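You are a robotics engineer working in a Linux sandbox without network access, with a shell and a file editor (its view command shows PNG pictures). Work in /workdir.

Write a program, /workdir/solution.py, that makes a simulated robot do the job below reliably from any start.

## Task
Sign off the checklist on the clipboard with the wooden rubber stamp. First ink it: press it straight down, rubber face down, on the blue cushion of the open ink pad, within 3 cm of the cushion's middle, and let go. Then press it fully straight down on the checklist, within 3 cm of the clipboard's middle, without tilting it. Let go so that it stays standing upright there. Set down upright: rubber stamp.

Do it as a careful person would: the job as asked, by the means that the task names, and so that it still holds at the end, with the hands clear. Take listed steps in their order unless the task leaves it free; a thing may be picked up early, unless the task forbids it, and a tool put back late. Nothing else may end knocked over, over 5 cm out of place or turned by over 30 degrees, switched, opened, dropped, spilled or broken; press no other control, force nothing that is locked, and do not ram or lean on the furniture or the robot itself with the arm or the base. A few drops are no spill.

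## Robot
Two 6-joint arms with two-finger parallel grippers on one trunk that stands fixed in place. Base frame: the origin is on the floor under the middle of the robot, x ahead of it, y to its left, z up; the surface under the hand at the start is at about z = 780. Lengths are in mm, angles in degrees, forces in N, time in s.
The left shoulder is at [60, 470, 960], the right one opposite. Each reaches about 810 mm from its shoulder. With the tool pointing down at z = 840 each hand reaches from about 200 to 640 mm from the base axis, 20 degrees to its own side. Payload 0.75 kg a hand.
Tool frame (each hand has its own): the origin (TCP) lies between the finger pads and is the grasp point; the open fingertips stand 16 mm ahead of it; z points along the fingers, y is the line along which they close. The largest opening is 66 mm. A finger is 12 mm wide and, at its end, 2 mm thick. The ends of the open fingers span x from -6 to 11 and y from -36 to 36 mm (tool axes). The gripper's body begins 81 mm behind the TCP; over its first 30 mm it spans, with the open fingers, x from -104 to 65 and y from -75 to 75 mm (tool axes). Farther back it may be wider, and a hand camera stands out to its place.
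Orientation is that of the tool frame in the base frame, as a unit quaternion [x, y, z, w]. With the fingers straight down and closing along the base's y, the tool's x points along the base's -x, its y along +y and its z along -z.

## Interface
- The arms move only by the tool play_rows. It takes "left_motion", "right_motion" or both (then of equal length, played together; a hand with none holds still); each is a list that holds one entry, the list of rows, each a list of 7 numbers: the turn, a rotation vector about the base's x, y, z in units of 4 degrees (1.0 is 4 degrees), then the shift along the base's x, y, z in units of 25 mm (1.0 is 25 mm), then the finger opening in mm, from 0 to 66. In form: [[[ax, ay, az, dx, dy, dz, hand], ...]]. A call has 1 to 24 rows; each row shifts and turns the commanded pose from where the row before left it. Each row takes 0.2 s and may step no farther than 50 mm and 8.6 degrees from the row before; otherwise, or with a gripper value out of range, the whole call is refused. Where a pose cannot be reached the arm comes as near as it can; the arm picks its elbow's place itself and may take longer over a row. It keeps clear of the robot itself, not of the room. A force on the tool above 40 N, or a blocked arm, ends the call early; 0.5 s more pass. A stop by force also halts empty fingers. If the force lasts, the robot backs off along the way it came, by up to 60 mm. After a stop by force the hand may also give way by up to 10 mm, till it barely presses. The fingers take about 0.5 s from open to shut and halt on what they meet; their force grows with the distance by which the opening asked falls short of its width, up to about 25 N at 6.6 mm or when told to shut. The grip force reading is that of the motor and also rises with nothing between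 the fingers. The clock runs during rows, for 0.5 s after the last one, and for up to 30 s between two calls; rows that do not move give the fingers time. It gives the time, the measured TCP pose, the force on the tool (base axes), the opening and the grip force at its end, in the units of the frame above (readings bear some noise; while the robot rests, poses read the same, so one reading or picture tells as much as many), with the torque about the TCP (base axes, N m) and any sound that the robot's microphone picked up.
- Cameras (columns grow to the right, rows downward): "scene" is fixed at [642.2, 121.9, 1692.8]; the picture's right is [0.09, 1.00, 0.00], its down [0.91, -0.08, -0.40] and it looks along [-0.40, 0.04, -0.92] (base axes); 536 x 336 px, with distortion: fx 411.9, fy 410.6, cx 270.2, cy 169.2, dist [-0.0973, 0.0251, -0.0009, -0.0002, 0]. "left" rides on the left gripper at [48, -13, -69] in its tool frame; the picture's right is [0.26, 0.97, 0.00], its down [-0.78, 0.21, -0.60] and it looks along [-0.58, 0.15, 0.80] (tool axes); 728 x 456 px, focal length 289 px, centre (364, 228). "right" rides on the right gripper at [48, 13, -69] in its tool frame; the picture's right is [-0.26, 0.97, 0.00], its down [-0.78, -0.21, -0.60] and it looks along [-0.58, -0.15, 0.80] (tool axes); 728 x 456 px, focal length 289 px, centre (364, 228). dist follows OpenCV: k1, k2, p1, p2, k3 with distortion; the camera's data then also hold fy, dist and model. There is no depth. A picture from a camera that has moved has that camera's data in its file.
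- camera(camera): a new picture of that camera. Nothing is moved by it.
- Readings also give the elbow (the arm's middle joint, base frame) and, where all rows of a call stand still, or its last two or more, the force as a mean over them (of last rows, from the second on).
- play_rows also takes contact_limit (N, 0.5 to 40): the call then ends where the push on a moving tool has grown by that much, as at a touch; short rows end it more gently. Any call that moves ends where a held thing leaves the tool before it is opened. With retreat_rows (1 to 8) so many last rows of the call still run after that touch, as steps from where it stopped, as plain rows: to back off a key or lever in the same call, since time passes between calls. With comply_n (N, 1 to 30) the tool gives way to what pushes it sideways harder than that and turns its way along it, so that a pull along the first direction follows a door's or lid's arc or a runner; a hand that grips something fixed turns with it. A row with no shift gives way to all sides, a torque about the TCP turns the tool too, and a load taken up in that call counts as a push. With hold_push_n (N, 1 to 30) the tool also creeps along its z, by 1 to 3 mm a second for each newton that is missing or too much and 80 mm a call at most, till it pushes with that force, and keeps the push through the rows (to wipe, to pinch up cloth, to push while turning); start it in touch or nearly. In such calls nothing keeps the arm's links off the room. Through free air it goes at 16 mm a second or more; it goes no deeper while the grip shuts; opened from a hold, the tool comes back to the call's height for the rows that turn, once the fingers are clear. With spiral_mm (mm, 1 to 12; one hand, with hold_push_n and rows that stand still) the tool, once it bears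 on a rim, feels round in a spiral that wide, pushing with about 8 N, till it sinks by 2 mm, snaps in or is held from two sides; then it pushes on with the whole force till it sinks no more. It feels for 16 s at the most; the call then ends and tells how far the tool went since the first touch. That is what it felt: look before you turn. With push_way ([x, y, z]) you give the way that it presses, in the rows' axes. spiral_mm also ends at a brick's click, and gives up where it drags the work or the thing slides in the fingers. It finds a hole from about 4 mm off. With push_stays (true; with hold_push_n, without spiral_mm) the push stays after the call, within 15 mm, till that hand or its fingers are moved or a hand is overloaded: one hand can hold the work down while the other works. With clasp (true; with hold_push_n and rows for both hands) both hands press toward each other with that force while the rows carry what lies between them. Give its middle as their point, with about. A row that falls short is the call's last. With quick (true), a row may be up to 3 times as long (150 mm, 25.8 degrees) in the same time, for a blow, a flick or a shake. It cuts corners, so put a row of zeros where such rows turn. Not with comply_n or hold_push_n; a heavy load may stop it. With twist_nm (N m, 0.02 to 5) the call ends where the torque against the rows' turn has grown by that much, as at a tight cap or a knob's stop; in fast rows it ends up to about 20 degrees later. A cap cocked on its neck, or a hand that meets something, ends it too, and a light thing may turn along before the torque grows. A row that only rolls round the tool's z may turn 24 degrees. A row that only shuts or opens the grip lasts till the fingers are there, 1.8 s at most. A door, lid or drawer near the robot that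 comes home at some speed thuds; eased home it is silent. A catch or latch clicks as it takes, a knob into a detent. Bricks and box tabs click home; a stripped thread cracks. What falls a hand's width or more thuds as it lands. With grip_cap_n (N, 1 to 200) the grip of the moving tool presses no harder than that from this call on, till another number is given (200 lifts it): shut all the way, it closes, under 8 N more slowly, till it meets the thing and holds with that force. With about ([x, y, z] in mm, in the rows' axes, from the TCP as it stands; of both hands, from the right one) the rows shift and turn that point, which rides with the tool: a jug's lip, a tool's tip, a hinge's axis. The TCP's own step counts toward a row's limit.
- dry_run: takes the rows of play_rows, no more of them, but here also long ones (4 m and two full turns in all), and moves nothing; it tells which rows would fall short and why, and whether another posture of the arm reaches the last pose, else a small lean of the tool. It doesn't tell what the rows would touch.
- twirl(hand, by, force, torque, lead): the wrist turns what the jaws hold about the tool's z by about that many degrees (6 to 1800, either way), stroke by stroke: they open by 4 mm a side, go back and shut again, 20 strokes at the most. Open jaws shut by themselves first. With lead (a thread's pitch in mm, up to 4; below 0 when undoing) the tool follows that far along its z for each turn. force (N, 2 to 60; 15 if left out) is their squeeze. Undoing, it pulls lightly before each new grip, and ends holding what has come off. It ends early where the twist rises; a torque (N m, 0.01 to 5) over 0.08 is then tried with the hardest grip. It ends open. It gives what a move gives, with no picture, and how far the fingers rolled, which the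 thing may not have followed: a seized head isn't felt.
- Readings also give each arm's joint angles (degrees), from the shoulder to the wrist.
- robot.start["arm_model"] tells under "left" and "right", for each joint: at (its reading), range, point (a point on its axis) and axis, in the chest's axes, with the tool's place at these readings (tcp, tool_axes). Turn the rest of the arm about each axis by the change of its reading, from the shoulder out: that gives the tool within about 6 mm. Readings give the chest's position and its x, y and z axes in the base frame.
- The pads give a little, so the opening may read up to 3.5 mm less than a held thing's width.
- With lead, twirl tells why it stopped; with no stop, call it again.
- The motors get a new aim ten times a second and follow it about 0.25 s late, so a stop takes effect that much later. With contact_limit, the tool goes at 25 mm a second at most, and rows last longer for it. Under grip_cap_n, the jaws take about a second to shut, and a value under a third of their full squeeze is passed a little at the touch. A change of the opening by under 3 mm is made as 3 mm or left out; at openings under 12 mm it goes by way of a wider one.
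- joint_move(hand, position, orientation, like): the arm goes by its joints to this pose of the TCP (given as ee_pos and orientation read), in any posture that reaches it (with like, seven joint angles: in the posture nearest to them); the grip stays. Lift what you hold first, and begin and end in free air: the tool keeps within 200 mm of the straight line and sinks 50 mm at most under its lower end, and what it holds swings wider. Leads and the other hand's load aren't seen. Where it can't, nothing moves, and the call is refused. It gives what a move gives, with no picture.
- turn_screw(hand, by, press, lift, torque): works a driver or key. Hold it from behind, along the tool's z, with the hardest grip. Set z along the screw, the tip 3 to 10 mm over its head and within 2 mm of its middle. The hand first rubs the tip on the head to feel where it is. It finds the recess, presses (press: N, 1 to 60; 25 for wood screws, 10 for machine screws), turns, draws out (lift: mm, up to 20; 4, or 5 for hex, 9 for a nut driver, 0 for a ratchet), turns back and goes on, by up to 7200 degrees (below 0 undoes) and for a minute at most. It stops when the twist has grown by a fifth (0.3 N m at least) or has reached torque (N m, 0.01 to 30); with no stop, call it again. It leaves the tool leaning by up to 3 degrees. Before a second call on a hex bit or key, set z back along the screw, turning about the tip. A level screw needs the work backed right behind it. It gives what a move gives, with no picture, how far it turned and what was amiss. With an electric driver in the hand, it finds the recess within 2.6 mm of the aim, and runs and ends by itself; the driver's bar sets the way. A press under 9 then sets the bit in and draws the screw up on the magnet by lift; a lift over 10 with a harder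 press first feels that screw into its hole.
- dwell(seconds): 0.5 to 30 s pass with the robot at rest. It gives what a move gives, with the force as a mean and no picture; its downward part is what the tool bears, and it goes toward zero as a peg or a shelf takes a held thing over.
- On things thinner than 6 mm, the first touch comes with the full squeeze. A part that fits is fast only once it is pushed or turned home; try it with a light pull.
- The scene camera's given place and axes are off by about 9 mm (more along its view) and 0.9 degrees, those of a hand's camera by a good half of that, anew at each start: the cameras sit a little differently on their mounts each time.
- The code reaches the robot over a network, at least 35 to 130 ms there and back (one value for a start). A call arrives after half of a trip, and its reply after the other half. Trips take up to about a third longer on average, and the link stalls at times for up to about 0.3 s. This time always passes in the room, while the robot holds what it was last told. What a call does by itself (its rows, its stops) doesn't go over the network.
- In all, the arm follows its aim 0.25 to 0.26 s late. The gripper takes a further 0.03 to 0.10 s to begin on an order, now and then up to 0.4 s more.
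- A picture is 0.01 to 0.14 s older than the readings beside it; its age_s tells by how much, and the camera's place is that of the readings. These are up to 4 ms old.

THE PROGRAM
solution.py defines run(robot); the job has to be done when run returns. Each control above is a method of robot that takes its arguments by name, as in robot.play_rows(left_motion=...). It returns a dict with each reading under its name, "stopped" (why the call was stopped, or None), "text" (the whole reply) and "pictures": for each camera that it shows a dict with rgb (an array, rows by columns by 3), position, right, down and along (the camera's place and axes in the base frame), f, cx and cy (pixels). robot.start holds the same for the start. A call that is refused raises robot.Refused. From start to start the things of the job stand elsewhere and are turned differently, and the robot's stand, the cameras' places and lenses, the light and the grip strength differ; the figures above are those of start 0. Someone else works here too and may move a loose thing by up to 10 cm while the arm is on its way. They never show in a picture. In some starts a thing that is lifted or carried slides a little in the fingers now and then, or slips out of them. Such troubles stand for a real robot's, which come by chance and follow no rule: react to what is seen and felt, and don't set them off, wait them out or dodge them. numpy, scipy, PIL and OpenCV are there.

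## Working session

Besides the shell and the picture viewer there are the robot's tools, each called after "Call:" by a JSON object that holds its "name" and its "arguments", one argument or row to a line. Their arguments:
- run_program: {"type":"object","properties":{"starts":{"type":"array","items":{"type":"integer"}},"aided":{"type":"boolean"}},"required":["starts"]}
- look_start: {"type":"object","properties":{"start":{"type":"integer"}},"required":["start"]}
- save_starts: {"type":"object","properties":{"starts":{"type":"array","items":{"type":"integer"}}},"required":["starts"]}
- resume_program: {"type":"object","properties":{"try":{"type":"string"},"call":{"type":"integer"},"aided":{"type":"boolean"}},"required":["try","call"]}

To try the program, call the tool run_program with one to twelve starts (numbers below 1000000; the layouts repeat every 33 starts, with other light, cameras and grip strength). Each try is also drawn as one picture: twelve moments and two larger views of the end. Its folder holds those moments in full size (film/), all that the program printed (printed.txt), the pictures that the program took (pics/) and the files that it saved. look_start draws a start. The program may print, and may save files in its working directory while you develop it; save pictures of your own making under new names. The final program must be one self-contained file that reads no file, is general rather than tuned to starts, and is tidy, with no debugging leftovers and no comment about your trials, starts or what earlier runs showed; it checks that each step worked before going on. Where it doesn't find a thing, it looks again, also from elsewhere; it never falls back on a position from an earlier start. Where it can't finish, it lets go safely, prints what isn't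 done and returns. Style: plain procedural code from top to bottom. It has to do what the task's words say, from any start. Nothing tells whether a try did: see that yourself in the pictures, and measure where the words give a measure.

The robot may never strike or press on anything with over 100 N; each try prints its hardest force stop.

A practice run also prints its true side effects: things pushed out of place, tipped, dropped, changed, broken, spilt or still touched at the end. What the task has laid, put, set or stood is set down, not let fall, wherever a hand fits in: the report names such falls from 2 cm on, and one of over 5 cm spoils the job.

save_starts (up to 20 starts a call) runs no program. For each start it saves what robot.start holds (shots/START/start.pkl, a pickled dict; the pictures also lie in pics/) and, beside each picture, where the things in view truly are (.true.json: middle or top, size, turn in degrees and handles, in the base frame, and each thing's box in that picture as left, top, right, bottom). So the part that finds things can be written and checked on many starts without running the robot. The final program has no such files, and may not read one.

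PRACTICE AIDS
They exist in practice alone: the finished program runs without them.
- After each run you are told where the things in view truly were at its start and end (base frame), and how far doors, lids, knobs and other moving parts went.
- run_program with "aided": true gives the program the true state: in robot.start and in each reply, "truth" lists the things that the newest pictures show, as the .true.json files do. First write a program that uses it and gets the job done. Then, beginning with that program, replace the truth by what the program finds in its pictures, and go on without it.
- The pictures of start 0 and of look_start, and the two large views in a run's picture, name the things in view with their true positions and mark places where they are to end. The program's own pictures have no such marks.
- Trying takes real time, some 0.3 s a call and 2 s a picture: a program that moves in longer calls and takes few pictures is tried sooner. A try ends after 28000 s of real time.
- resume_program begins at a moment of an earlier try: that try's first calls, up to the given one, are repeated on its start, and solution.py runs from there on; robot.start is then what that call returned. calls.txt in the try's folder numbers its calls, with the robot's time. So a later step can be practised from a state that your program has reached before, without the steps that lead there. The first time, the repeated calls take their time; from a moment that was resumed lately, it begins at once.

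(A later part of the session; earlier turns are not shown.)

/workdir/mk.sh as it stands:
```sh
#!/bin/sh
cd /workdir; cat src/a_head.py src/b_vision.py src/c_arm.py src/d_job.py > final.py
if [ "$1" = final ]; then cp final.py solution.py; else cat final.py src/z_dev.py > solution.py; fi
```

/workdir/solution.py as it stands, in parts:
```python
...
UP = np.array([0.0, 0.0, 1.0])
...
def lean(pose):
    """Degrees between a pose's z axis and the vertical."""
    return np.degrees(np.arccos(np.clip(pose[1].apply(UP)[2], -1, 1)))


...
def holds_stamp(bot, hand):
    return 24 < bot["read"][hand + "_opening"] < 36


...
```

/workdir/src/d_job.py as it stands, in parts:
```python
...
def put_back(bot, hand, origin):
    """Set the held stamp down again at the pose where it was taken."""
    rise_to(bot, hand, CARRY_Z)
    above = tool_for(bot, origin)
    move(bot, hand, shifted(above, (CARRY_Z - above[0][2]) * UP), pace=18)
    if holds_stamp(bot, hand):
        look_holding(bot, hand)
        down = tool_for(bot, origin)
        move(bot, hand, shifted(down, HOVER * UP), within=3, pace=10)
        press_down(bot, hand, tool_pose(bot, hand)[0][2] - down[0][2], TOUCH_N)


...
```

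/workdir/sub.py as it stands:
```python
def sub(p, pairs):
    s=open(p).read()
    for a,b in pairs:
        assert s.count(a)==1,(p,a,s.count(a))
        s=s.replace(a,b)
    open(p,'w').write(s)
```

```bash
cd /workdir && cat src/a_head.py src/c_arm.py
```

```text
"""Ink the rubber stamp on its pad, then press it on the checklist and leave it standing.

Things are found by fitting their known shapes to their outlines in the pictures:
roughly with the scene camera, then closely with the camera of the working hand.
A pose is a pair (position in mm, Rotation) in the base frame.
"""
from itertools import product

import cv2
import numpy as np
from scipy.spatial.transform import Rotation as Rot

HANDS = ("left", "right")
UP = np.array([0.0, 0.0, 1.0])
RECTANGLE = np.array([[1, 1, 0], [-1, 1, 0], [-1, -1, 0], [1, -1, 0]])

# The work surface, and the flat targets on it: length, width, height of the top.
TABLE_Z = 780.0
WORK_X, WORK_Y = (200.0, 680.0), (-680.0, 680.0)
TARGETS = {"cushion": (100.0, 62.4, 794.0), "checklist": (298.0, 212.0, 784.0)}
PAPER_SHIFT = 6.4  # from the clipboard's middle to the paper's, away from the clip
CLIP = np.array([[x, y, z] for x in (105, 175) for y in (-70, 70) for z in (0, 16)])  # with a margin

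# The stamp, from the middle of its rubber face: the wooden block and the turned handle.
BLOCK_HALF, BLOCK_Z, BLOCK_ROUNDING = (31.1, 15.0), (4.9, 16.4), 2.3
NECK = [(16, 9.3), (29, 7.7), (35, 7.0)]  # height, radius
BULB = [(35, 7.0), (57, 15.6), (61, 15.9), (65, 15.7), (69, 14.3), (73, 10.3), (78, 0.2)]
MIDDLE, KNOB = 35.0 * UP, 61.0 * UP
LABEL = np.vstack([RECTANGLE * [27.5, 2, 0] + [0, 16, z] for z in (1, 18)])  # on a long side, with a margin
FOOT = np.vstack([RECTANGLE * [33, 17, 0] + z * UP for z in (0, 18)])  # block, label and rubber

# Corners of a finger's end in the tool frame, with y counted from its gripping face.
FINGER = np.array([[7.5, 2.2, 16.0], [7.9, -0.1, 16.0], [-1.9, -0.1, 16.0],
                   [-24.0, 6.0, -45.0], [20.2, 27.5, -45.0]])

# The arms. Beyond MAX_SPAN from shoulder to wrist the joints' friction swamps the force reading.
SHOULDER = {"left": np.array([60.0, 470.0, 960.0]), "right": np.array([60.0, -470.0, 960.0])}
UPPER_ARM, FOREARM, HAND_LENGTH, MAX_SPAN = 306.0, 300.0, 200.0, 580.0
GRIPPER_BODY = np.array([[x, y, -81.0] for x in (-104, 65) for y in (-75, 75)])
PLATFORM_X, PLATFORM_Z = 230.0, 850.0
GRIP_POINT = np.array([2.0, 0.0, 2.0])
OPEN, NARROW, SHUT = 66.0, 46.0, 0.0
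PARK = {"left": np.array([280.0, 640.0, 1060.0]), "right": np.array([280.0, -640.0, 1060.0])}
SEARCH_SPOTS = [(300.0, 480.0), (300.0, 280.0), (280.0, 80.0), (400.0, 200.0), (420.0, 420.0)]
CLEAR_Z = 930.0  # at this height an empty hand passes over everything on the table

# Errors to be reckoned with in what a camera shows: mm in height, degrees of tilt.
SCENE_SLACK, HAND_SLACK = (8.0, 1.0), (10.0, 4.0)
SHARP = 0.25  # of an edge's contrast; where glare, shade or ink bound a patch, there is less
INDEPENDENT_RAYS = 60  # neighbouring points of an outline share their errors

MAX_TILT = 55  # degrees between the fingers and the stamp's handle
CARRY_Z = 887.0  # of the tool; the rubber face then rides about 45 mm over the table
FIRST_HOVER, HOVER = 35.0, 20.0  # of the rubber face over its place
FRICTION_N = 6.0  # what the force reads while the hand sinks through free air
PRESS_N, TOUCH_N = 12.0, 6.0  # for stamping, and for only setting down
FULL_GRIP_N, LIGHT_GRIP_N = 200.0, 1.0
HANGING = 35.0  # degrees from upright to which a fallen stamp swings in the light grip
ACCEPTED = {"cushion": 22.0, "checklist": 25.0}  # mm from the middle
ATTEMPTS = 7  # for each of the two steps


# ---------------------------------------------------------------- the arms

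def tool_rot(bearing, tilt):
    """Fingers down, then leaned by tilt toward the bearing; the camera is on the underside."""
    return turn("z", bearing) * turn("y", 180 - tilt)


def wrist_offset(hand, pose):
    """The way from the shoulder to the wrist."""
    return pose[0] - HAND_LENGTH * pose[1].apply(UP) - SHOULDER[hand]


def strain(hand, pose):
    """How awkward a tool pose is for an arm: 0 is easy, infinite is not to be used."""
    position, axes = pose[0], pose[1].as_matrix()
    wrist = wrist_offset(hand, pose)
    span = np.linalg.norm(wrist)
    if not 230 < span < MAX_SPAN:
        return np.inf
    out = np.array([wrist[0], wrist[1], 0.0]) / np.hypot(wrist[0], wrist[1])
    side = np.array([-out[1], out[0], 0.0])
    rise = np.arcsin(wrist[2] / span) + np.arccos(
        (UPPER_ARM ** 2 + span ** 2 - FOREARM ** 2) / (2 * UPPER_ARM * span))
    forearm = (wrist - UPPER_ARM * (np.cos(rise) * out + np.sin(rise) * UP)) / FOREARM
    hinge = np.cross(forearm, axes[:, 2])
    bend = np.degrees(np.arccos(np.clip(forearm @ axes[:, 2], -1, 1)))
    twist = abs(np.degrees(np.arctan2(np.cross(side, hinge) @ forearm, side @ hinge)))
    roll = abs(np.degrees(np.arctan2(np.cross(hinge, axes[:, 1]) @ axes[:, 2], hinge @ axes[:, 1])))
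    body = position + GRIPPER_BODY @ axes.T
    floor = np.where(body[:, 0] < PLATFORM_X, PLATFORM_Z, TABLE_Z) + 22
    if not 20 < bend < 112 or twist > 115 or roll > 155 or np.any(body[:, 2] < floor):
        return np.inf
    return max(span - 520, 0) ** 2 / 90 + max(40 - bend, 0) + max(roll - 60, 0) / 8 + twist / 15


def route(hand, start, goal, steps):
    """Poses on the straight way from start to goal, turning the way that the wrist can."""
    def outward(position):
        x, y, _ = position - SHOULDER[hand]
        return np.degrees(np.arctan2(y, x))

    def split(pose):
        closing = pose[1].apply([0.0, 1.0, 0.0])
        bearing = np.degrees(np.arctan2(-closing[0], closing[1]))
        return wrap(bearing - outward(pose[0])), turn("z", -bearing) * pose[1]

    (swing0, rest0), (swing1, rest1) = split(start), split(goal)
    change = (rest1 * rest0.inv()).as_rotvec()
    poses = []
    for part in np.linspace(0, 1, steps + 1):
        position = start[0] + part * (goal[0] - start[0])
        bearing = outward(position) + swing0 + part * (swing1 - swing0)
        poses.append((position, turn("z", bearing) * Rot.from_rotvec(part * change) * rest0))
    return poses


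def degrees_apart(first, second):
    return np.degrees((first[1] * second[1].inv()).magnitude())


def shifted(pose, by):
    return pose[0] + by, pose[1]


def tool_pose(bot, hand):
    return np.array(bot["read"][hand + "_ee_pos"]), Rot.from_quat(bot["read"][hand + "_orientation"])


def play(bot, hand, poses, **options):
    """Move the arm's aim by the steps between poses. False if the robot stopped or refused it."""
    rows = [[*((b[1] * a[1].inv()).as_rotvec(degrees=True) / 4).tolist(),
             *((b[0] - a[0]) / 25).tolist(), bot["opening"][hand]] for a, b in zip(poses, poses[1:])]
    for first in range(0, len(rows), 24):
        try:
            bot["read"] = bot["robot"].play_rows(**{hand + "_motion": [rows[first:first + 24]]}, **options)
        except bot["robot"].Refused:
            return False
        if bot["read"]["stopped"]:
            return False
    return True


def holds_stamp(bot, hand):
    return 24 < bot["read"][hand + "_opening"] < 36


def move(bot, hand, goal, within=8.0, pace=30.0):
    """Go to a pose, adding what the soft joints fall short. True if the tool got near it."""
    stops = 0
    for _ in range(7):
        start = tool_pose(bot, hand)
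        coarse = route(hand, start, goal, 12)
        steps = max(np.linalg.norm(goal[0] - start[0]) / pace,
                    12 * max(map(degrees_apart, coarse, coarse[1:])) / (pace / 5))
        stops += not play(bot, hand, route(hand, start, goal, int(steps) + 1))
        if stops > 1 or (bot["opening"][hand] == SHUT and not holds_stamp(bot, hand)):
            return False
        now = tool_pose(bot, hand)
        if np.linalg.norm(goal[0] - now[0]) < within and degrees_apart(goal, now) < 1 + within / 3:
            return True
    return np.linalg.norm(goal[0] - now[0]) < within + 8


def wait(bot, hand, **options):
    play(bot, hand, [tool_pose(bot, hand)] * 3, **options)


def set_fingers(bot, hand, opening):
    """Open or shut the fingers, and wait till they rest."""
    bot["opening"][hand] = opening
    for _ in range(12):
        before = bot["read"][hand + "_opening"]
        wait(bot, hand)
        if abs(bot["read"][hand + "_opening"] - before) < 1:
            break


def rise_to(bot, hand, height):
    pose = tool_pose(bot, hand)
    if pose[0][2] < height - 10:
        move(bot, hand, shifted(pose, UP * (height - pose[0][2])), within=15, pace=20)


def park(bot, hand):
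    """Take an arm up and aside, out of the scene camera's sight of the table."""
    if np.linalg.norm(tool_pose(bot, hand)[0] - PARK[hand]) > 30:
        rise_to(bot, hand, CLEAR_Z)
        move(bot, hand, (PARK[hand], tool_rot(0, 0)), within=20, pace=35)


# ---------------------------------------------------------------- looking

def look(bot, camera):
    """A new view. For a hand's camera it also holds the tool's pose and the fingers' shape."""
    view = make_view(bot["robot"].camera(camera=camera)["pictures"][camera], bot["green"][camera])
    bot["green"][camera] = view["green"]
    mount, rot = bot["mount"][camera], Rot.identity()
    if camera in HANDS:
        rot = Rot.from_matrix(view["axes"].T @ mount["axes"])
        view["tool"] = (view["eye"] - rot.apply(mount["given"]), rot)
        view["covers"] = [place(view["tool"], part)
                          for part in finger_shape(bot["read"][camera + "_opening"])]
    view["eye"] = view["eye"] + rot.apply(mount["error"])
    return view


def mount_error(view):
    """How far a hand's camera sits from where the view has it, from the fingers' outlines."""
    points, outward = [], []
    for finger in view["covers"][:2]:
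        for a, b, length in ((0, 4, 0.3), (1, 2, 1.0), (2, 3, 0.5)):
            normal = np.cross(finger[a] - view["eye"], finger[b] - view["eye"])
            normal *= np.sign(normal @ (finger[a] - finger.mean(axis=0))) / np.linalg.norm(normal)
            points += list(finger[a] + np.linspace(0, length, 16)[:, None] * (finger[b] - finger[a]))
            outward += [normal] * 16
    error = np.zeros(3)
    lattice = (np.indices((17, 17, 17)).reshape(3, -1).T - 8) * [1, 1, 2] @ view["axes"]
    for step, band in ((1.6, 1.5), (0.4, 0.8), (0.1, 0.7)):
        errors = error + step * lattice
        moved = np.array(points) - errors[:, None]
        dark = cv2.GaussianBlur(view["dark"].astype(np.float32), (0, 0), 1.5 * band)
        inside, outside = (sample(view, dark, (moved + side * band * np.array(outward)).reshape(-1, 3))
                           for side in (-1, 1))
        contrast = (inside - outside).reshape(len(errors), 6, 16).mean(axis=2)
        best = contrast.sum(axis=1).argmax()
        error = errors[best]
    clear = contrast[best].min() > 0.25 and contrast[best].mean() > 0.7
    return view["tool"][1].inv().apply(error) if clear else None


def calibrate(bot, hand):
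    """Measure once where a hand's camera sits; the background changes from look to look."""
    mount = bot["mount"][hand]
    for sideways in (0, 50, -50, 100):
        if mount["known"]:
            break
        if sideways:
            rise_to(bot, hand, CLEAR_Z)
            inward = -np.sign(SHOULDER[hand][1])
            move(bot, hand, (np.array([300, inward * (sideways - 200), 1000]), tool_rot(0, 0)), within=20)
        error = mount_error(look(bot, hand))
        if error is not None:
            mount.update(error=error, known=True)
    return mount["known"]


def find_missing(view, found, slack, floor):
    """Fill in the poses that are still missing from a view."""
    for name in found:
        if found[name] is None and name != "stamp":
            found[name] = find_target(view, name, slack)
        elif found[name] is None:
            found[name] = find_stamp(view, slack, floor)
            if found[name] is not None:
                cover(view, found[name])


def survey(bot, name):
    """Park both arms and find the stamp and a target; the hands search for what stays unseen."""
    for hand in HANDS:
        park(bot, hand)
    view, found = look(bot, "scene"), {"stamp": bot.pop("fallen", None), name: None}
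    find_missing(view, found, SCENE_SLACK, bot["floor"])
    for hand in HANDS:
        for x, y in SEARCH_SPOTS:
            if all(found.values()):
                break
            move(bot, hand, (np.array([x, y * np.sign(SHOULDER[hand][1]), 1040]), tool_rot(0, 0)), within=20)
            find_missing(look(bot, hand), found, HAND_SLACK, bot["floor"])
        park(bot, hand)
    return found["stamp"], found[name], view
```

```bash
cd /workdir && cat src/b_vision.py; cat res.py
```

```text
# ---------------------------------------------------------------- poses and shapes

def turn(axis, degrees):
    return Rot.from_euler(axis, degrees, degrees=True)


def place(pose, points):
    return pose[1].apply(points) + pose[0]


def compose(first, second):
    return place(first, second[0]), first[1] * second[1]


def relative(frame, pose):
    """A pose as seen from another."""
    return frame[1].inv().apply(pose[0] - frame[0]), frame[1].inv() * pose[1]


def lean(pose):
    """Degrees between a pose's z axis and the vertical."""
    return np.degrees(np.arccos(np.clip(pose[1].apply(UP)[2], -1, 1)))


def heading(pose):
    x = pose[1].apply([1.0, 0.0, 0.0])
    return np.degrees(np.arctan2(x[1], x[0]))


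def wrap(degrees, period=360.0):
    return (degrees + period / 2) % period - period / 2


def stamp_shape():
    """The stamp's wood as convex parts, each given by its corner points."""
    signs = 2 * np.indices((2, 2, 2)).reshape(3, -1).T - 1
    core = np.array([*BLOCK_HALF, (BLOCK_Z[1] - BLOCK_Z[0]) / 2]) - BLOCK_ROUNDING
    rounding = BLOCK_ROUNDING * np.vstack([np.eye(3), (1 - np.eye(3)) / np.sqrt(2)])
    block = np.vstack([signs * (core + bulge) for bulge in rounding]) + UP * np.mean(BLOCK_Z)
    around = np.linspace(0, 2 * np.pi, 28, endpoint=False)
    turned = [np.vstack([np.c_[r * np.cos(around), r * np.sin(around), np.full(28, z)] for z, r in part])
              for part in (NECK, BULB)]
    return [block, *turned]


def target_shape(name):
    """The blue of the cushion, or the paper from the clipboard's middle with x toward the clip."""
    length, width, _ = TARGETS[name]
    return [RECTANGLE * [length / 2, width / 2, 0] - [PAPER_SHIFT * (name == "checklist"), 0, 0]]


def footprint_shape():
    """The room that the stamp needs on the table."""
    return [RECTANGLE * [BLOCK_HALF[0] + 8, BLOCK_HALF[1] + 8, 0]]


def finger_shape(opening):
    return [(FINGER + [0, opening / 2, 0]) * [1, side, 1] for side in (1, -1)]


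# ---------------------------------------------------------------- pictures

def make_view(picture, last_green=(70.0, 68.0, 42.0)):
    """A picture's geometry, and its pixels sorted by colour relative to the table's green."""
    rgb = cv2.GaussianBlur(picture["rgb"].astype(np.float32), (0, 0), 0.8) + 1
    r, g, b = cv2.split(rgb)
    olive = (g > 1.3 * b) & (np.abs(r / g - 1.04) < 0.15) & (g > 35) & (g < 125)
    green = np.median(rgb[olive], axis=0) if olive.mean() > 0.03 else np.array(last_green)
    red = r - g * green[0] / green[1]
    yellow = (1 - b / g) / (1 - green[2] / green[1])

    def past_half(level):
        return level > cv2.dilate(level, np.ones((5, 5))) / 2

    wood = (red > 0.11 * g) & (red > 7) & (yellow > 0.5) & past_half(red)
    burnt_out = (r > 245) & (yellow > 0.5) & ~wood
    wood |= cv2.morphologyEx(burnt_out.astype(np.uint8), cv2.MORPH_OPEN, np.ones((3, 3))) > 0
    f = picture["f"]
    return {
        "eye": np.array(picture["position"], float),
        "axes": np.array([picture["right"], picture["down"], picture["along"]], float),
        "lens": np.array([[f, 0, picture["cx"]], [0, picture.get("fy", f), picture["cy"]], [0, 0, 1]]),
        "dist": np.array(picture.get("dist", np.zeros(5)), float),
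        "green": green,
        "grey": np.array(picture["rgb"][:, :, 1], np.uint8),
        "contrast": np.linalg.norm(np.dstack([cv2.Sobel(rgb, -1, 1, 0), cv2.Sobel(rgb, -1, 0, 1)]), axis=2),
        "table": (np.abs(red) < 0.07 * g) & (yellow > 0.65) & (g < 1.5 * green[1]),
        "dark": (np.abs(g - b) < 0.45 * (green[1] - green[2])) & (rgb.max(axis=2) < 1.15 * green[1]),
        "rim": (g < 1.6 * green[1]) & (b < 1.4 * r),
        "stamp": wood,
        "lit wood": wood & (r > 1.25 * green[0]),
        "cushion": (b > 1.4 * r) & (b > 1.15 * g) & (b - r > 20) & past_half(b - r),
        "checklist": (g > 1.9 * green[1]) & (yellow < 0.6) & (b < 1.3 * r) & past_half(g) & ~wood,
        "covers": [],
    }


def rays(view, pixels):
    flat = cv2.undistortPoints(np.array(pixels, float).reshape(-1, 1, 2), view["lens"], view["dist"])
    way = np.c_[flat[:, 0], np.ones(len(flat))] @ view["axes"]
    return way / np.linalg.norm(way, axis=1, keepdims=True)


def sample(view, mask, points):
    """The mask's values where the points appear; 0 for points outside the picture."""
    seen = (points - view["eye"]) @ view["axes"].T
    ahead = seen[:, 2] > 0.5 * np.linalg.norm(seen, axis=1)
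    seen[~ahead] = UP
    if view["dist"].any():
        pixels = cv2.projectPoints(seen, np.zeros(3), np.zeros(3), view["lens"], view["dist"])[0][:, 0]
    else:
        pixels = (seen / seen[:, 2:]) @ view["lens"][:2].T
    u, v = np.round(pixels).astype(int).T
    inside = ahead & (u >= 0) & (v >= 0) & (u < mask.shape[1]) & (v < mask.shape[0])
    return np.where(inside, mask[v * inside, u * inside], 0)


def on_plane(view, way, height):
    """Where rays meet a level plane; far away for those that never do."""
    return view["eye"] + way * ((height - view["eye"][2]) / np.minimum(way[:, 2], -1e-3))[:, None]


def in_work_area(points):
    x, y = np.atleast_2d(points)[:, :2].T
    return (x > WORK_X[0]) & (x < WORK_X[1]) & (y > WORK_Y[0]) & (y < WORK_Y[1])


def grown(mask, pixels):
    return cv2.dilate(mask.astype(np.uint8), np.ones((2 * pixels + 1,) * 2)) > 0


def wood_patches(view):
    """Contours of the wood-coloured patches, freed of offshoots much thinner than the stamp's neck."""
    radius = int(3 * view["lens"][0, 0] / max(view["eye"][2] - TABLE_Z, 150))
    disc = cv2.getStructuringElement(cv2.MORPH_ELLIPSE, (2 * radius + 1,) * 2)
    return blobs(cv2.morphologyEx(filled(view, blobs(view["stamp"], 30)), cv2.MORPH_OPEN, disc), 30)


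def blobs(mask, least):
    """Outer contours of the mask's patches that hold at least so many pixels."""
    contours = cv2.findContours(mask.astype(np.uint8), cv2.RETR_EXTERNAL, cv2.CHAIN_APPROX_NONE)[0]
    return [c[:, 0] for c in contours if cv2.contourArea(c) >= least]


def miss(view, parts, way):
    """By how many pixels rays pass outside the outline of convex parts (below 0: inside)."""
    nearest = np.full(len(way), np.inf)
    for corners in parts:
        corners = corners - view["eye"]
        middle = corners.mean(axis=0)
        if len(corners) > 4:
            across = np.cross(middle, [0.6, 0.64, 0.48])
            flat = corners @ np.c_[across, np.cross(middle, across) / np.linalg.norm(middle)]
            flat = 1000 * flat / (corners @ middle)[:, None]
            corners = corners[cv2.convexHull(flat.astype(np.float32), returnPoints=False)[:, 0]]
        normals = np.cross(corners, np.roll(corners, -1, axis=0))
        normals *= (-np.sign(normals @ middle) / (np.linalg.norm(normals, axis=1) + 1e-9))[:, None]
        nearest = np.minimum(nearest, (way @ normals.T).max(axis=1))
    return nearest * view["lens"][0, 0]


def on_edge(view, contour):
    """A contour's pixels, each moved across it to where the colour changes fastest, and which are sharp."""
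    along = np.roll(contour, -2, axis=0) - np.roll(contour, 2, axis=0)
    outward = along[:, ::-1] * [-1, 1] / (np.linalg.norm(along, axis=1, keepdims=True) + 1e-6)
    probes = (contour[:, None] + np.arange(-1, 2.3, 0.2)[:, None] * outward[:, None]).astype(np.float32)
    contrast = cv2.remap(view["contrast"], probes, None, cv2.INTER_CUBIC)
    sharp = contrast.max(axis=1) > SHARP * np.percentile(contrast.max(axis=1), 80)
    return probes[np.arange(len(contour)), contrast.argmax(axis=1)], sharp


def outline(view, contours, hidden=None, most=300):
    """Rays along contours, but not at the picture's border, at the fingers or where hidden."""
    usable = np.pad(np.ones_like(view["table"])[3:-3, 3:-3], 3)
    if hidden is not None:
        usable &= ~hidden
    pixels = []
    for contour in contours:
        edge, sharp = on_edge(view, contour)
        pixels += list(edge[sharp & usable[contour[:, 1], contour[:, 0]]])
    if not pixels:
        return np.zeros((0, 3))
    way = rays(view, pixels)
    way = way[miss(view, view["covers"], way) > 2.5]
    return way[::len(way) // most + 1]


def fit(view, shape, way, guess, spread, widths, pivot=(0, 0, 0), inside_weight=1.0):
    """Move a shape from a guessed pose till its outline lies on the rays.

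    spread says how far the guess may be off (x, y, z in mm; turns about them in degrees).
    widths are the distances in pixels, one a round, beyond which a ray hardly counts.
    Gives the pose and the share of the rays that lie on the outline.
    """
    centre = place(guess, pivot)

    def posed(step):
        rot = Rot.from_rotvec(step[3:], degrees=True) * guess[1]
        return centre + step[:3] - rot.apply(pivot), rot

    def errors(step):
        pose = posed(step)
        return miss(view, [place(pose, part) for part in shape], way)

    step, prior = np.zeros(6), 1 / np.square(spread, dtype=float)
    for width in np.repeat(widths, 3):
        error = errors(step)
        slope = np.column_stack([(errors(step + 0.02 * e) - error) / 0.02 for e in np.eye(6)])
        weight = np.where(error > 0, 1, inside_weight) / (width + error ** 2 / width) ** 2
        weight *= INDEPENDENT_RAYS / len(way)
        normal = slope.T @ (slope * weight[:, None]) + np.diag(prior)
        step -= np.linalg.solve(normal, slope.T @ (weight * error) + prior * step)
    tolerance = 0.7 + 0.4 * view["lens"][0, 0] / np.linalg.norm(centre - view["eye"])
    return posed(step), np.mean(np.abs(errors(step)) < tolerance)


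def shows(view, colour, shape, pose):
    """The share of a shape's uncovered place in the picture that has a colour; 1 if none is seen."""
    mix = np.random.default_rng(0)
    inner = [mix.dirichlet(np.full(len(part), 4.0 / len(part)), 150) @ part for part in shape]
    points = place(pose, np.vstack(inner))
    way = points - view["eye"]
    points = points[miss(view, view["covers"], way / np.linalg.norm(way, axis=1, keepdims=True)) > 0]
    seen = sample(view, np.ones_like(view[colour]), points) if len(points) else np.zeros(1)
    return sample(view, view[colour], points).sum() / seen.sum() if seen.any() else 1.0


def cover(view, stamp):
    """Note in a view that the stamp hides what lies behind it."""
    view["covers"] += [place(stamp, part) for part in (*stamp_shape(), FOOT)]


# ---------------------------------------------------------------- finding things

def target_patches(view, name, guess=None):
    """Contours of a target's colour in the work area, or of those that reach well into a guessed place."""
    length, width, height = TARGETS[name]
    kept = []
    for contour in blobs(view[name], 40):
        points = on_plane(view, rays(view, contour), height)
        if guess is None:
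            belongs = in_work_area(points).mean() > 0.6
        else:
            local = np.abs(guess[1].inv().apply(points - guess[0])[:, :2]) / [length / 2, width / 2]
            belongs = np.mean(local.max(axis=1) < 0.85) > 0.03 or np.median(local.max(axis=1)) < 1.1
        if belongs:
            kept.append(contour)
    return kept


def filled(view, contours):
    return cv2.drawContours(np.zeros_like(view["grey"]), contours, -1, 1, -1)


def square_up(view, name, guess):
    """A target's guessed pose, turned till its axes run along the straight lines seen on it."""
    ends = cv2.createLineSegmentDetector().detect(view["grey"])[0]
    if ends is None:
        return guess
    first, last = ends.reshape(-1, 2, 2).transpose(1, 0, 2)
    length, middle = np.linalg.norm(first - last, axis=1), rays(view, (first + last) / 2)
    normal = np.cross(rays(view, first), rays(view, last))
    inside = sample(view, grown(filled(view, target_patches(view, name, guess)), 12), view["eye"] + middle)
    keep = (inside > 0) & (length > 8) & (miss(view, view["covers"], middle) > 4)
    length, middle, normal = length[keep], middle[keep], normal[keep]
    normal /= np.linalg.norm(normal, axis=1, keepdims=True)
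    best, lattice = np.zeros(3), np.indices((17, 17, 17)).reshape(3, -1).T - 8
    for step in (2.0, 0.7, 0.2):
        turns = best + step * lattice
        axes = (Rot.from_rotvec(turns, degrees=True) * guess[1]).as_matrix()[:, :, :2]
        askew = np.degrees(np.abs(normal @ axes) / np.sqrt(1.001 - (middle @ axes) ** 2)).min(axis=2)
        agreement = np.exp(-askew ** 2 / 2 / ((25 / length) ** 2 + 0.1 + step ** 2)) @ np.sqrt(length / 20)
        best = turns[np.argmax(agreement - np.sum((turns / [2, 2, 4]) ** 2, axis=1) / 2)]
    return guess[0], Rot.from_rotvec(best, degrees=True) * guess[1]


def track_target(view, name, guess, spread):
    """Fit the cushion or the checklist near a guess. Gives its pose and the fit's share, or None and 0."""
    shape = target_shape(name)
    hidden = None
    if name == "checklist":
        hidden = ~grown(view["rim"], 3)
        view = {**view, "covers": [*view["covers"], place(guess, CLIP)]}
    way = outline(view, target_patches(view, name, guess), hidden)
    if len(way) < 20:
        return None, 0
    pose, share = fit(view, shape, way, guess, spread, (30, 15, 8, 4, 2, 1.5), inside_weight=0.3)
    plausible = (np.all(np.abs(pose[0] - guess[0]) < 4 * np.array(spread[:3]))
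                 and lean(relative(guess, pose)) < 3 * spread[3]
                 and shows(view, "table", shape, pose) < 0.05)
    return (pose, share) if share > 0.5 and plausible else (None, 0)


def find_target(view, name, slack):
    """The pose of the cushion or the checklist, or None. slack: the view's error (mm, degrees)."""
    length, width, height = TARGETS[name]
    contours = target_patches(view, name)
    if not contours:
        return None
    patches = filled(view, contours)

    # Slide the rectangle over a top view: onto its own colour, and off the bare table.
    cell = 5.0
    x, y = np.meshgrid(np.arange(WORK_X[0] - 100, WORK_X[1] + 100, cell),
                       np.arange(WORK_Y[0] - 100, WORK_Y[1] + 100, cell))
    grid = np.c_[x.ravel(), y.ravel(), np.full(x.size, height)]
    evidence = sample(view, patches - view["table"].astype(np.float32), grid).reshape(x.shape)
    half = int(np.hypot(length, width) / 2 / cell) + 1
    u, v = np.meshgrid(*[np.arange(-half, half + 1) * cell] * 2)
    found = []
    for yaw in np.arange(0, 180, 5):
        cos, sin = np.cos(np.radians(yaw)), np.sin(np.radians(yaw))
        kernel = (np.abs(u * cos + v * sin) < length / 2) & (np.abs(v * cos - u * sin) < width / 2)
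        score = cv2.filter2D(evidence.astype(np.float32), -1, kernel.astype(np.float32)).ravel()
        found.append((score.max(), yaw, grid[score.argmax()]))
    _, yaw, middle = max(found, key=lambda entry: entry[0])
    spread = (60, 60, slack[0], slack[1], slack[1], 30)
    fits = [track_target(view, name, (middle, turn("z", yaw + quarter)), spread)
            for quarter in ((0, 90, 180, 270) if name == "checklist" else (0, 90))]

    # The board reaches farther beyond the paper at the clip's end.
    beyond = [[length / 2 + 5, y, 0] for y in range(-90, 91, 10)]
    return max((f for f in fits if f[0]), default=(None, 0),
               key=lambda f: f[1] - 0.1 * sample(view, view["table"], place(f[0], beyond)).mean())[0]


def has_moved(name, before, after):
    """Whether a target and the bare table have changed places between two views of a fixed camera."""
    changed = (before[name] & after["table"]) | (after[name] & before["table"])
    area = sum(cv2.contourArea(contour) for contour in target_patches(before, name))
    return cv2.medianBlur(changed.astype(np.uint8), 3).sum() > 0.02 * area


def has_fallen(stamp):
    return lean(stamp) > 62


def track_stamp(view, guess, spread):
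    """Fit the stamp near a guess. Gives its pose and the fit's share, or None and 0.

    The label is left out, and so is all the foot of a fallen stamp, as it shows rubber and ink.
    """
    shape = stamp_shape()
    parts = [place(guess, part) for part in shape]
    contours = [c for c in wood_patches(view) if np.median(miss(view, parts, rays(view, c))) < 15]
    way, pose = outline(view, contours), guess
    for widths in ((12, 6), (6, 3, 1.5)):
        facing = np.sign(relative(pose, (view["eye"], pose[1]))[0][1])
        left_out = FOOT if has_fallen(guess) else LABEL * [1, facing, 1]
        plain = way[miss(view, [place(pose, left_out)], way) > 0]
        if len(plain) < 20:
            return None, 0
        pose, share = fit(view, shape, plain, pose, spread, widths, KNOB, inside_weight=0.5)
    wooden = shape[1:] if has_fallen(guess) else shape
    return (pose, share) if share > 0.4 and shows(view, "stamp", wooden, pose) > 0.7 else (None, 0)


def stamp_patches(view, floor, least_area):
    """For each patch that may be the stamp: the ray through its middle, and those along its outline."""
    patches = []
    for contour in wood_patches(view):
        moments = cv2.moments(contour)
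        sight = rays(view, [[moments["m10"] / moments["m00"], moments["m01"] / moments["m00"]]])
        spot = on_plane(view, sight, floor + MIDDLE[2])[0]
        area = moments["m00"] * (np.linalg.norm(spot - view["eye"]) / view["lens"][0, 0]) ** 2
        left, top, wide, high = cv2.boundingRect(contour)
        lit = view["lit wood"][top:top + high, left:left + wide].sum() / moments["m00"]
        way = outline(view, [contour])
        if in_work_area(spot)[0] and least_area < area < 12000 and lit > 0.2 and len(way) > 25:
            patches.append((sight, way))
    return patches


def find_stamp(view, slack, floor):
    """The pose of the stamp where it stands, or else lies, at about a height; or None."""
    shape, spread = stamp_shape(), (30, 30, slack[0], slack[1], slack[1], 30)
    standing = [(turn("z", yaw), MIDDLE[2]) for yaw in range(0, 180, 45)]
    lying = [(turn("z", yaw) * rest, height) for yaw in range(0, 360, 45)
             for rest, height in ((turn("x", 90), 15.5), (turn("y", 106), 20.5))]
    best, best_share = None, 0.5
    for rests, least_area, least_share in ((standing, 900, 0.5), (lying, 500, 0.75)):
        if best_share > 0.65:
            break
        for (sight, way), (rest, height) in product(stamp_patches(view, floor, least_area), rests):
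            guess = (on_plane(view, sight, floor + height)[0] - rest.apply(MIDDLE), rest)
            whole, whole_share = fit(view, shape, way, guess, spread, (12, 6, 3, 1.5), MIDDLE)
            pose, share = track_stamp(view, whole, spread)
            if whole_share > share and shows(view, "stamp", shape, whole) > 0.75:
                pose, share = whole, whole_share
            if share > max(best_share, least_share) and abs(pose[0][2] - guess[0][2]) < 4 * slack[0]:
                best, best_share = pose, share
    return best
"""summary of a run's traces"""
import sys,glob,re
for a in sys.argv[1:]:
  for d in sorted(glob.glob(f'runs/{a}*'),key=lambda x:int(x.split('start')[1])):
    out=[]; last=''
    for l in open(d+'/trace.txt'):
        w=l.split()
        if len(w)<2: continue
        m=re.search(r'tilt (\d+)$',l.strip())
        if w[1]=='PIC' and m: last=m.group(1); pic=w[2]
        if w[1]=='plan_transfer': out.append('| '+('noplan' if w[2]=='None' else w[2][0]+w[4]))
        elif w[1]=='pressed:': out.append('F'+l.split(',')[-1].strip(' ]\n'))
        elif w[1]=='press_down': out.append(f't{last}')
        elif w[1]=='transfer': out.append(w[2][:3]+('+' if w[3]=='True' else f'-@{w[0]}'))
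        elif 'STOP' in l: out.append(f'STOP@{w[0]}')
        elif 'FAILED' in l: out.append(f'FAILED@{w[0]}')
        elif w[1] in('stands_on','register_scene') and w[2]=='False' or w[1]=='has_moved' and w[2]=='True' or w[1] in ('find_stamp','track_stamp','line_up','mount_error') and w[2]=='None' or w[1] in('find_target','track_target') and w[3]=='None': out.append(f'!{w[1]}@{w[0]}')
    print(d[5:],' '.join(out))
```

```bash
cd /workdir && python3 - <<'E'
from sub import sub
sub('src/d_job.py', [("""    if holds_stamp(bot, hand):
        side = np.sign(bot["held"][1].apply(UP)[0])
""","""    if holds_stamp(bot, hand):
        # Measure how it hangs now; turning the hand takes away the rest of its lean.
        side = np.sign(bot["held"][1].apply(UP)[0])
""")])
E
./mk.sh && python3 -c "import ast;ast.parse(open('solution.py').read())" && tail -75 solution.py | head -80
```

```text
        print("Not done: the stamp is inked, but does not stand pressed on the checklist.")
    else:
        print("Done: the stamp was inked and stands on the checklist.")
    for hand in HANDS:
        park(bot, hand)


# ---- development tracing
import pickle as _pk
_T = open("trace.txt", "w"); _PICS = []; _BOT = {}
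def _p(*a): print(f"{_BOT['b']['read']['clock']:6.1f}" if _BOT else '', *a, file=_T, flush=True)
def _f(p): return 'None' if p is None else f"{np.round(p[0],1).tolist()} z{np.round(np.degrees(p[1].apply(UP)[:2]),1).tolist()} yaw {heading(p):.0f}"
def _wrap(name, show):
    f = globals()[name]
    def g(*a, **k):
        if a and isinstance(a[0], dict) and 'robot' in a[0]: _BOT['b'] = a[0]
        r = f(*a, **k); s = show(r, *a, **k)
        if s: _p(name, s)
        return r
    globals()[name] = g
def _tr(d):
    t = [x for x in d.get('truth', []) if x['name'] == 'rubber stamp']
    return f"T {t[0]['centre']} {t[0]['yaw']} tilt {t[0]['tilt']}" if t else ''
_wait = wait
def wait(bot, hand, **k):
    import sys
    _wait(bot, hand, **k)
    if sys._getframe(1).f_code.co_name == 'press_down':
        held = bot['held']; _p('pressed: force', bot['read'][hand + '_force']); look_holding(bot, hand); bot['held'] = held
def _play(r, bot, h, poses, **k):
    d = bot['read']
    print(d['clock'], h, len(poses) - 1, np.round(poses[-1][0] - poses[0][0], 1), d[h + '_ee_pos'], d[h + '_force'], d[h + '_opening'], np.round(np.degrees(tool_pose(bot, h)[1].apply(UP)[:2]), 1), d['stopped'] or '', _tr(d), file=_M, flush=True)
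    return None if r else 'STOP ' + str(d['stopped'])
_M = open("moves.txt", "w")
class _R:
    def __init__(s, r): s.r = r; s.start = r.start
    def __getattr__(s, n): return getattr(s.r, n)
    def camera(s, camera):
        r = s.r.camera(camera=camera); b = _BOT['b']
        t = {x['name'] + ('_top' if 'top' in x else ''): x for x in r.get('truth', [])}
        _PICS.append(dict(tag=camera, pic=r['pictures'][camera], truth=t, read={k: v for k, v in b['read'].items() if k not in ('pictures', 'arm_model')}, mount={h: dict(m) for h, m in b['mount'].items()}))
        st = t.get('rubber stamp')
        _p(f'PIC {len(_PICS)-1} {camera}', f"true stamp {st['centre']} yaw {st['yaw']} tilt {st['tilt']}" if st else '')
        return r
_wrap('park', lambda r, *a: None)
_wrap('play', _play)
_wrap('move', lambda r, bot, h, g, **k: None if r else f'FAILED {np.round(g[0]).tolist()} at {tool_pose(bot, h)[0].tolist()} op {bot["read"][h + "_opening"]}')
_wrap('find_stamp', lambda r, *a, **k: _f(r))
_wrap('find_target', lambda r, v, n, *a, **k: n + ' ' + _f(r))
_wrap('track_target', lambda r, v, n, g, sp: None if sp[0] > 30 else n + ' ' + (f'{(r[0][0]-g[0]).round(1).tolist()} share {r[1]:.2f}' if r[0] else 'None'))
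_wrap('shows', lambda r, v, c, sh, p: f'{c} {r:.2f}' if len(sh) == 1 and np.abs(sh[0]).max() < 45 else None)
_wrap('square_up', lambda r, v, n, g: str((r[1]*turn('z',-heading(g))).as_rotvec(degrees=True).round(1).tolist()))
_wrap('has_moved', lambda r, *a: str(r))
_wrap('register_scene', lambda r, b, e: f'{r} {e.round(1).tolist()}')
def _ts(v, r): return _f(r) + ('' if r is None else f" knob in tool {relative(v['tool'], (place(r, KNOB), r[1]))[0].round(1).tolist()} {relative(v['tool'], r)[1].apply(UP).__mul__(57.3).round(1)[:2].tolist()}")
_wrap('track_stamp', lambda r, v, g, sp: _ts(v, r[0]) + f' sh {r[1]:.2f}' if sp[3] == 3 else None)
_lh = look_holding
def look_holding(bot, hand, **k):
    v = _lh(bot, hand, **k); _p('track_stamp', 'None' if v is None else _ts(v, compose(v['tool'], bot['held']))); return v
_wrap('put_back', lambda r, *a: 'done')
_wrap('mount_error', lambda r, *a: str(None if r is None else r.round(1)))
_wrap('plan_transfer', lambda r, *a, **k: 'None' if r is None else f"{r['hand']} tilt {180 - lean(r['grip']):.0f} cost {r['cost']:.0f} grip {r['grip'][0].round().tolist()} end {r['end'][0].round().tolist()} {heading(r['end']):.0f}")
_wrap('plan_pinch', lambda r, *a, **k: 'None' if r is None else f"{r['hand']} tilt {180 - lean(r['grip']):.0f} cost {r['cost']:.0f} grip {r['grip'][0].round().tolist()} held {relative(r['grip'], r['stamp'])[1].apply(UP).round(2).tolist()}")
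_wrap('stand_up', lambda r, *a: 'done')
_wrap('free_spot', lambda r, *a: str(r))
_wrap('set_fingers', lambda r, bot, h, o: f"{o} -> {bot['read'][h + '_opening']} at {bot['read'][h + '_ee_pos']}")
_wrap('press_down', lambda r, bot, h, *a: f"{a} {r} at {bot['read'][h + '_ee_pos']}")
_wrap('line_up', lambda r, *a: str(r))
_wrap('stands_on', lambda r, *a: str(r))
_wrap('transfer', lambda r, b, p, n, *a: f'{n} {r}')
_run = run
def run(robot):
    try: _run(_R(robot))
    finally:
        _pk.dump(_PICS, open('log.pkl', 'wb')); _T.close(); _M.close()
```

Call:
{"name": "run_program", "arguments": {
  "starts": [212,213,214,215,216,217,218,219,220,221,222,223],
  "aided": false
}}

```text
start 212: the program ran to its end; ended at 115 s after 110 calls; force stops 0; side effects: none; picture: runs/026_start212/film.png
truly, at the start (base frame, mm): rubber stamp middle [301.0, -290.0, 819.0], turned -90.0 degrees; ink pad top [508.0, -252.0, 794.0], turned 107.0 degrees; clipboard middle [412.0, 39.0, 789.0], turned -170.0 degrees; ink pad middle [473.0, -262.0, 788.0], turned 107.0 degrees; shirt back panel middle [690.0, -141.0, 783.0], its own corners [[594.0, 148.0, 783.0], [600.0, -425.0, 782.0], [638.0, -406.0, 784.0], [711.0, 20.0, 785.0]], 57% lying open
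truly, at the end (base frame, mm): rubber stamp middle [398.0, 55.0, 823.0], turned -75.0 degrees; ink pad top [508.0, -251.0, 794.0], turned 107.0 degrees; clipboard middle [412.0, 39.0, 789.0], turned -170.0 degrees
Done: the stamp was inked and stands on the checklist.

start 213: the program ran to its end; ended at 156 s after 151 calls; force stops 0; side effects: none; picture: runs/026_start213/film.png
truly, at the start (base frame, mm): rubber stamp middle [512.0, -161.0, 819.0], turned -90.0 degrees; ink pad top [425.0, -212.0, 794.0], turned 69.0 degrees; clipboard middle [378.0, 257.0, 789.0], turned 178.0 degrees; ink pad middle [391.0, -199.0, 788.0], turned 69.0 degrees; shirt back panel middle [690.0, -91.0, 783.0], its own corners [[594.0, 198.0, 783.0], [600.0, -375.0, 782.0], [638.0, -356.0, 784.0], [711.0, 70.0, 785.0]], 57% lying open
truly, at the end (base frame, mm): rubber stamp middle [379.0, 258.0, 823.0], turned -105.0 degrees; ink pad top [425.0, -212.0, 794.0], turned 69.0 degrees; clipboard middle [378.0, 257.0, 789.0], turned 178.0 degrees
Done: the stamp was inked and stands on the checklist.

start 214: the program ran to its end; ended at 119 s after 108 calls; force stops 0; side effects: none; picture: runs/026_start214/film.png
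truly, at the start (base frame, mm): rubber stamp middle [498.0, 125.0, 819.0], turned -90.0 degrees; ink pad top [417.0, -48.0, 794.0], turned 47.0 degrees; clipboard middle [383.0, 459.0, 789.0], turned -87.0 degrees; ink pad middle [391.0, -23.0, 788.0], turned 47.0 degrees; shirt back panel middle [640.0, -91.0, 783.0], its own corners [[544.0, 198.0, 783.0], [550.0, -374.0, 782.0], [588.0, -356.0, 784.0], [661.0, 70.0, 785.0]], 57% lying open; bundle ticket middle [666.0, 370.0, 780.0], its own corners [[630.0, 385.0, 780.0], [641.0, 340.0, 780.0], [701.0, 354.0, 780.0], [691.0, 399.0, 780.0]], 100% lying open; looped cloth scrap middle [660.0, 337.0, 785.0]; shirt back panel middle [723.0, -82.0, 782.0], its own corners [[534.0, 193.0, 782.0], [549.0, -361.0, 782.0], [896.0, -338.0, 782.0], [826.0, 113.0, 783.0]], 100% lying open; shirt back panel middle [726.0, -73.0, 780.0], its own corners [[529.0, 212.0, 780.0], [554.0, -373.0, 780.0], [904.0, -336.0, 780.0], [876.0, 213.0, 780.0]], 100% lying open; shirt back panel middle [729.0, -89.0, 781.0], its own corners [[542.0, 206.0, 781.0], [551.0, -392.0, 780.0], [905.0, -361.0, 780.0], [881.0, 192.0, 781.0]], 100% lying open
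truly, at the end (base frame, mm): rubber stamp middle [383.0, 460.0, 823.0], turned -136.0 degrees; ink pad top [417.0, -48.0, 794.0], turned 47.0 degrees; clipboard middle [383.0, 459.0, 789.0], turned -87.0 degrees
Done: the stamp was inked and stands on the checklist.

start 215: the program ran to its end; ended at 138 s after 117 calls; force stops 0; side effects: none; picture: runs/026_start215/film.png
truly, at the start (base frame, mm): rubber stamp middle [350.0, 51.0, 819.0], turned -90.0 degrees; ink pad top [449.0, -3.0, 794.0], turned -170.0 degrees; clipboard middle [363.0, 299.0, 789.0], turned -174.0 degrees; ink pad middle [455.0, -39.0, 788.0], turned -170.0 degrees; looped cloth scrap middle [660.0, 287.0, 785.0]; bundle ticket middle [666.0, 319.0, 780.0], its own corners [[630.0, 335.0, 780.0], [641.0, 290.0, 780.0], [701.0, 304.0, 780.0], [691.0, 349.0, 780.0]], 100% lying open
truly, at the end (base frame, mm): rubber stamp middle [369.0, 300.0, 823.0], turned -179.0 degrees; ink pad top [449.0, -3.0, 794.0], turned -170.0 degrees; clipboard middle [363.0, 299.0, 789.0], turned -174.0 degrees
Done: the stamp was inked and stands on the checklist.

start 216: the program ran to its end; ended at 111 s after 99 calls; force stops 0; side effects: none; picture: runs/026_start216/film.png
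truly, at the start (base frame, mm): rubber stamp middle [461.0, 6.0, 819.0], turned -90.0 degrees; ink pad top [308.0, -88.0, 794.0], turned 163.0 degrees; clipboard middle [359.0, 313.0, 789.0], turned 11.0 degrees; ink pad middle [297.0, -123.0, 788.0], turned 163.0 degrees; looped cloth scrap middle [660.0, 287.0, 785.0]; bundle ticket middle [666.0, 319.0, 780.0], its own corners [[630.0, 335.0, 780.0], [641.0, 290.0, 780.0], [701.0, 304.0, 780.0], [691.0, 349.0, 780.0]], 100% lying open; shirt back panel middle [640.0, -141.0, 783.0], its own corners [[544.0, 148.0, 783.0], [550.0, -425.0, 782.0], [588.0, -406.0, 784.0], [661.0, 20.0, 785.0]], 57% lying open
truly, at the end (base frame, mm): rubber stamp middle [356.0, 305.0, 823.0], turned -46.0 degrees; ink pad top [308.0, -88.0, 794.0], turned 163.0 degrees; clipboard middle [359.0, 313.0, 789.0], turned 11.0 degrees
Done: the stamp was inked and stands on the checklist.

start 217: the program ran to its end; ended at 123 s after 104 calls; force stops 0; side effects: none; picture: runs/026_start217/film.png
truly, at the start (base frame, mm): rubber stamp middle [378.0, 73.0, 819.0], turned -90.0 degrees; ink pad top [528.0, -59.0, 794.0], turned -27.0 degrees; clipboard middle [506.0, 383.0, 789.0], turned 1.0 degrees; ink pad middle [545.0, -27.0, 788.0], turned -27.0 degrees; shirt back panel middle [740.0, -41.0, 783.0], its own corners [[644.0, 248.0, 783.0], [650.0, -324.0, 782.0], [688.0, -306.0, 784.0], [761.0, 120.0, 785.0]], 57% lying open
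truly, at the end (base frame, mm): rubber stamp middle [518.0, 394.0, 823.0], turned -90.0 degrees; ink pad top [528.0, -59.0, 794.0], turned -27.0 degrees; clipboard middle [506.0, 383.0, 789.0], turned 1.0 degrees
Done: the stamp was inked and stands on the checklist.

start 218: the program ran to its end; ended at 159 s after 142 calls; force stops 0; side effects: none; picture: runs/026_start218/film.png
truly, at the start (base frame, mm): rubber stamp middle [380.0, 118.0, 819.0], turned -90.0 degrees; ink pad top [475.0, -174.0, 794.0], turned 77.0 degrees; clipboard middle [421.0, 351.0, 789.0], turned 178.0 degrees; ink pad middle [440.0, -166.0, 788.0], turned 77.0 degrees; shirt back panel middle [640.0, -141.0, 783.0], its own corners [[544.0, 148.0, 783.0], [550.0, -425.0, 782.0], [588.0, -406.0, 784.0], [661.0, 20.0, 785.0]], 57% lying open
truly, at the end (base frame, mm): rubber stamp middle [422.0, 350.0, 823.0], turned -106.0 degrees; ink pad top [476.0, -174.0, 794.0], turned 77.0 degrees; clipboard middle [421.0, 351.0, 789.0], turned 178.0 degrees
Done: the stamp was inked and stands on the checklist.

start 219: the program ran to its end; ended at 120 s after 111 calls; force stops 0; side effects: none; picture: runs/026_start219/film.png
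truly, at the start (base frame, mm): rubber stamp middle [362.0, -20.0, 819.0], turned -90.0 degrees; ink pad top [469.0, -139.0, 794.0], turned -161.0 degrees; clipboard middle [381.0, 236.0, 789.0], turned -11.0 degrees; ink pad middle [481.0, -173.0, 788.0], turned -161.0 degrees; shirt back panel middle [690.0, -91.0, 783.0], its own corners [[594.0, 198.0, 783.0], [600.0, -375.0, 782.0], [638.0, -356.0, 784.0], [711.0, 70.0, 785.0]], 57% lying open; looped cloth scrap middle [710.0, 337.0, 785.0]
truly, at the end (base frame, mm): rubber stamp middle [371.0, 238.0, 823.0], turned 171.0 degrees; ink pad top [469.0, -139.0, 794.0], turned -161.0 degrees; clipboard middle [381.0, 236.0, 789.0], turned -11.0 degrees
Done: the stamp was inked and stands on the checklist.

start 220: the program ran to its end; ended at 146 s after 143 calls; force stops 0; side effects: none; picture: runs/026_start220/film.png
truly, at the start (base frame, mm): rubber stamp middle [507.0, -89.0, 819.0], turned -90.0 degrees; ink pad top [535.0, -251.0, 794.0], turned 126.0 degrees; clipboard middle [444.0, 130.0, 789.0], turned -176.0 degrees; ink pad middle [506.0, -272.0, 788.0], turned 126.0 degrees
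truly, at the end (base frame, mm): rubber stamp middle [436.0, 120.0, 823.0], turned -74.0 degrees; ink pad top [535.0, -251.0, 794.0], turned 126.0 degrees; clipboard middle [444.0, 130.0, 789.0], turned -176.0 degrees
truly, parts that move: iron heat dial turns from 0 (shut) to 240 (open) degrees: 180 at the start, 180 to 180 on the way, 180 at the end
Done: the stamp was inked and stands on the checklist.

start 221: the program ran to its end; ended at 126 s after 116 calls; force stops 0; side effects: none; picture: runs/026_start221/film.png
truly, at the start (base frame, mm): rubber stamp middle [529.0, 175.0, 819.0], turned -90.0 degrees; ink pad top [436.0, 34.0, 794.0], turned 168.0 degrees; clipboard middle [500.0, 372.0, 789.0], turned 106.0 degrees; ink pad middle [429.0, -1.0, 788.0], turned 168.0 degrees
truly, at the end (base frame, mm): rubber stamp middle [499.0, 373.0, 823.0], turned 166.0 degrees; ink pad top [436.0, 34.0, 794.0], turned 168.0 degrees; clipboard middle [500.0, 372.0, 789.0], turned 106.0 degrees
Done: the stamp was inked and stands on the checklist.

start 222: the program ran to its end; ended at 131 s after 123 calls; force stops 0; side effects: none; picture: runs/026_start222/film.png
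truly, at the start (base frame, mm): rubber stamp middle [446.0, 58.0, 819.0], turned -90.0 degrees; ink pad top [369.0, -127.0, 794.0], turned -82.0 degrees; clipboard middle [482.0, 423.0, 789.0], turned -1.0 degrees; ink pad middle [405.0, -122.0, 788.0], turned -82.0 degrees
truly, at the end (base frame, mm): rubber stamp middle [483.0, 437.0, 823.0], turned -76.0 degrees; ink pad top [369.0, -127.0, 794.0], turned -82.0 degrees; clipboard middle [482.0, 423.0, 789.0], turned -1.0 degrees
Done: the stamp was inked and stands on the checklist.

start 223: the program ran to its end; ended at 105 s after 102 calls; force stops 0; side effects: none; picture: runs/026_start223/film.png
truly, at the start (base frame, mm): rubber stamp middle [514.0, -197.0, 819.0], turned -90.0 degrees; ink pad top [437.0, -394.0, 794.0], turned 87.0 degrees; clipboard middle [469.0, 62.0, 789.0], turned 166.0 degrees; ink pad middle [401.0, -392.0, 788.0], turned 87.0 degrees
truly, at the end (base frame, mm): rubber stamp middle [460.0, 75.0, 823.0], turned -105.0 degrees; ink pad top [437.0, -394.0, 794.0], turned 87.0 degrees; clipboard middle [469.0, 62.0, 789.0], turned 166.0 degrees; ink pad middle [401.0, -392.0, 788.0], turned 87.0 degrees
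Done: the stamp was inked and stands on the checklist.
```

```bash
cd /workdir && python3 res.py 026
```

```text
026_start212 | r0 F18.7 t cus+ | r25 F14.9 t che+
026_start213 | r0 F21.4 t cus+ | noplan | r5 F7.3 t tab+ | l5 F20.0 t che+
026_start214 | l30 F17.8 t cus+ | l30 F19.2 t che+
026_start215 | r20 !mount_error@13.7 F20.5 t cus+ | l25 che-@88.6 | l30 F19.8 t che+
026_start216 | r25 F26.3 t cus+ | l25 F21.6 t che+
026_start217 | r35 F13.7 t cus+ | l45 F21.9 t che+
026_start218 | r40 !track_target@39.0 F19.9 t cus+ | noplan | r0 F15.2 t tab+ | l0 F17.7 t che+
026_start219 | r0 F18.6 t cus+ | l50 F17.4 t che+
026_start220 | r10 F16.2 t cus+ !find_target@55.5 !find_target@57.9 !find_target@59.9 !find_target@62.0 !find_target@64.0 !find_target@66.2 !find_target@70.4 | r45 F16.7 t che+
026_start221 | l15 F15.6 t cus+ | l15 F19.3 t che+
026_start222 | r35 F18.5 t cus+ | l30 F22.1 t che+
026_start223 | r5 F18.0 t cus+ | r35 !track_target@69.5 F18.4 t che+
```

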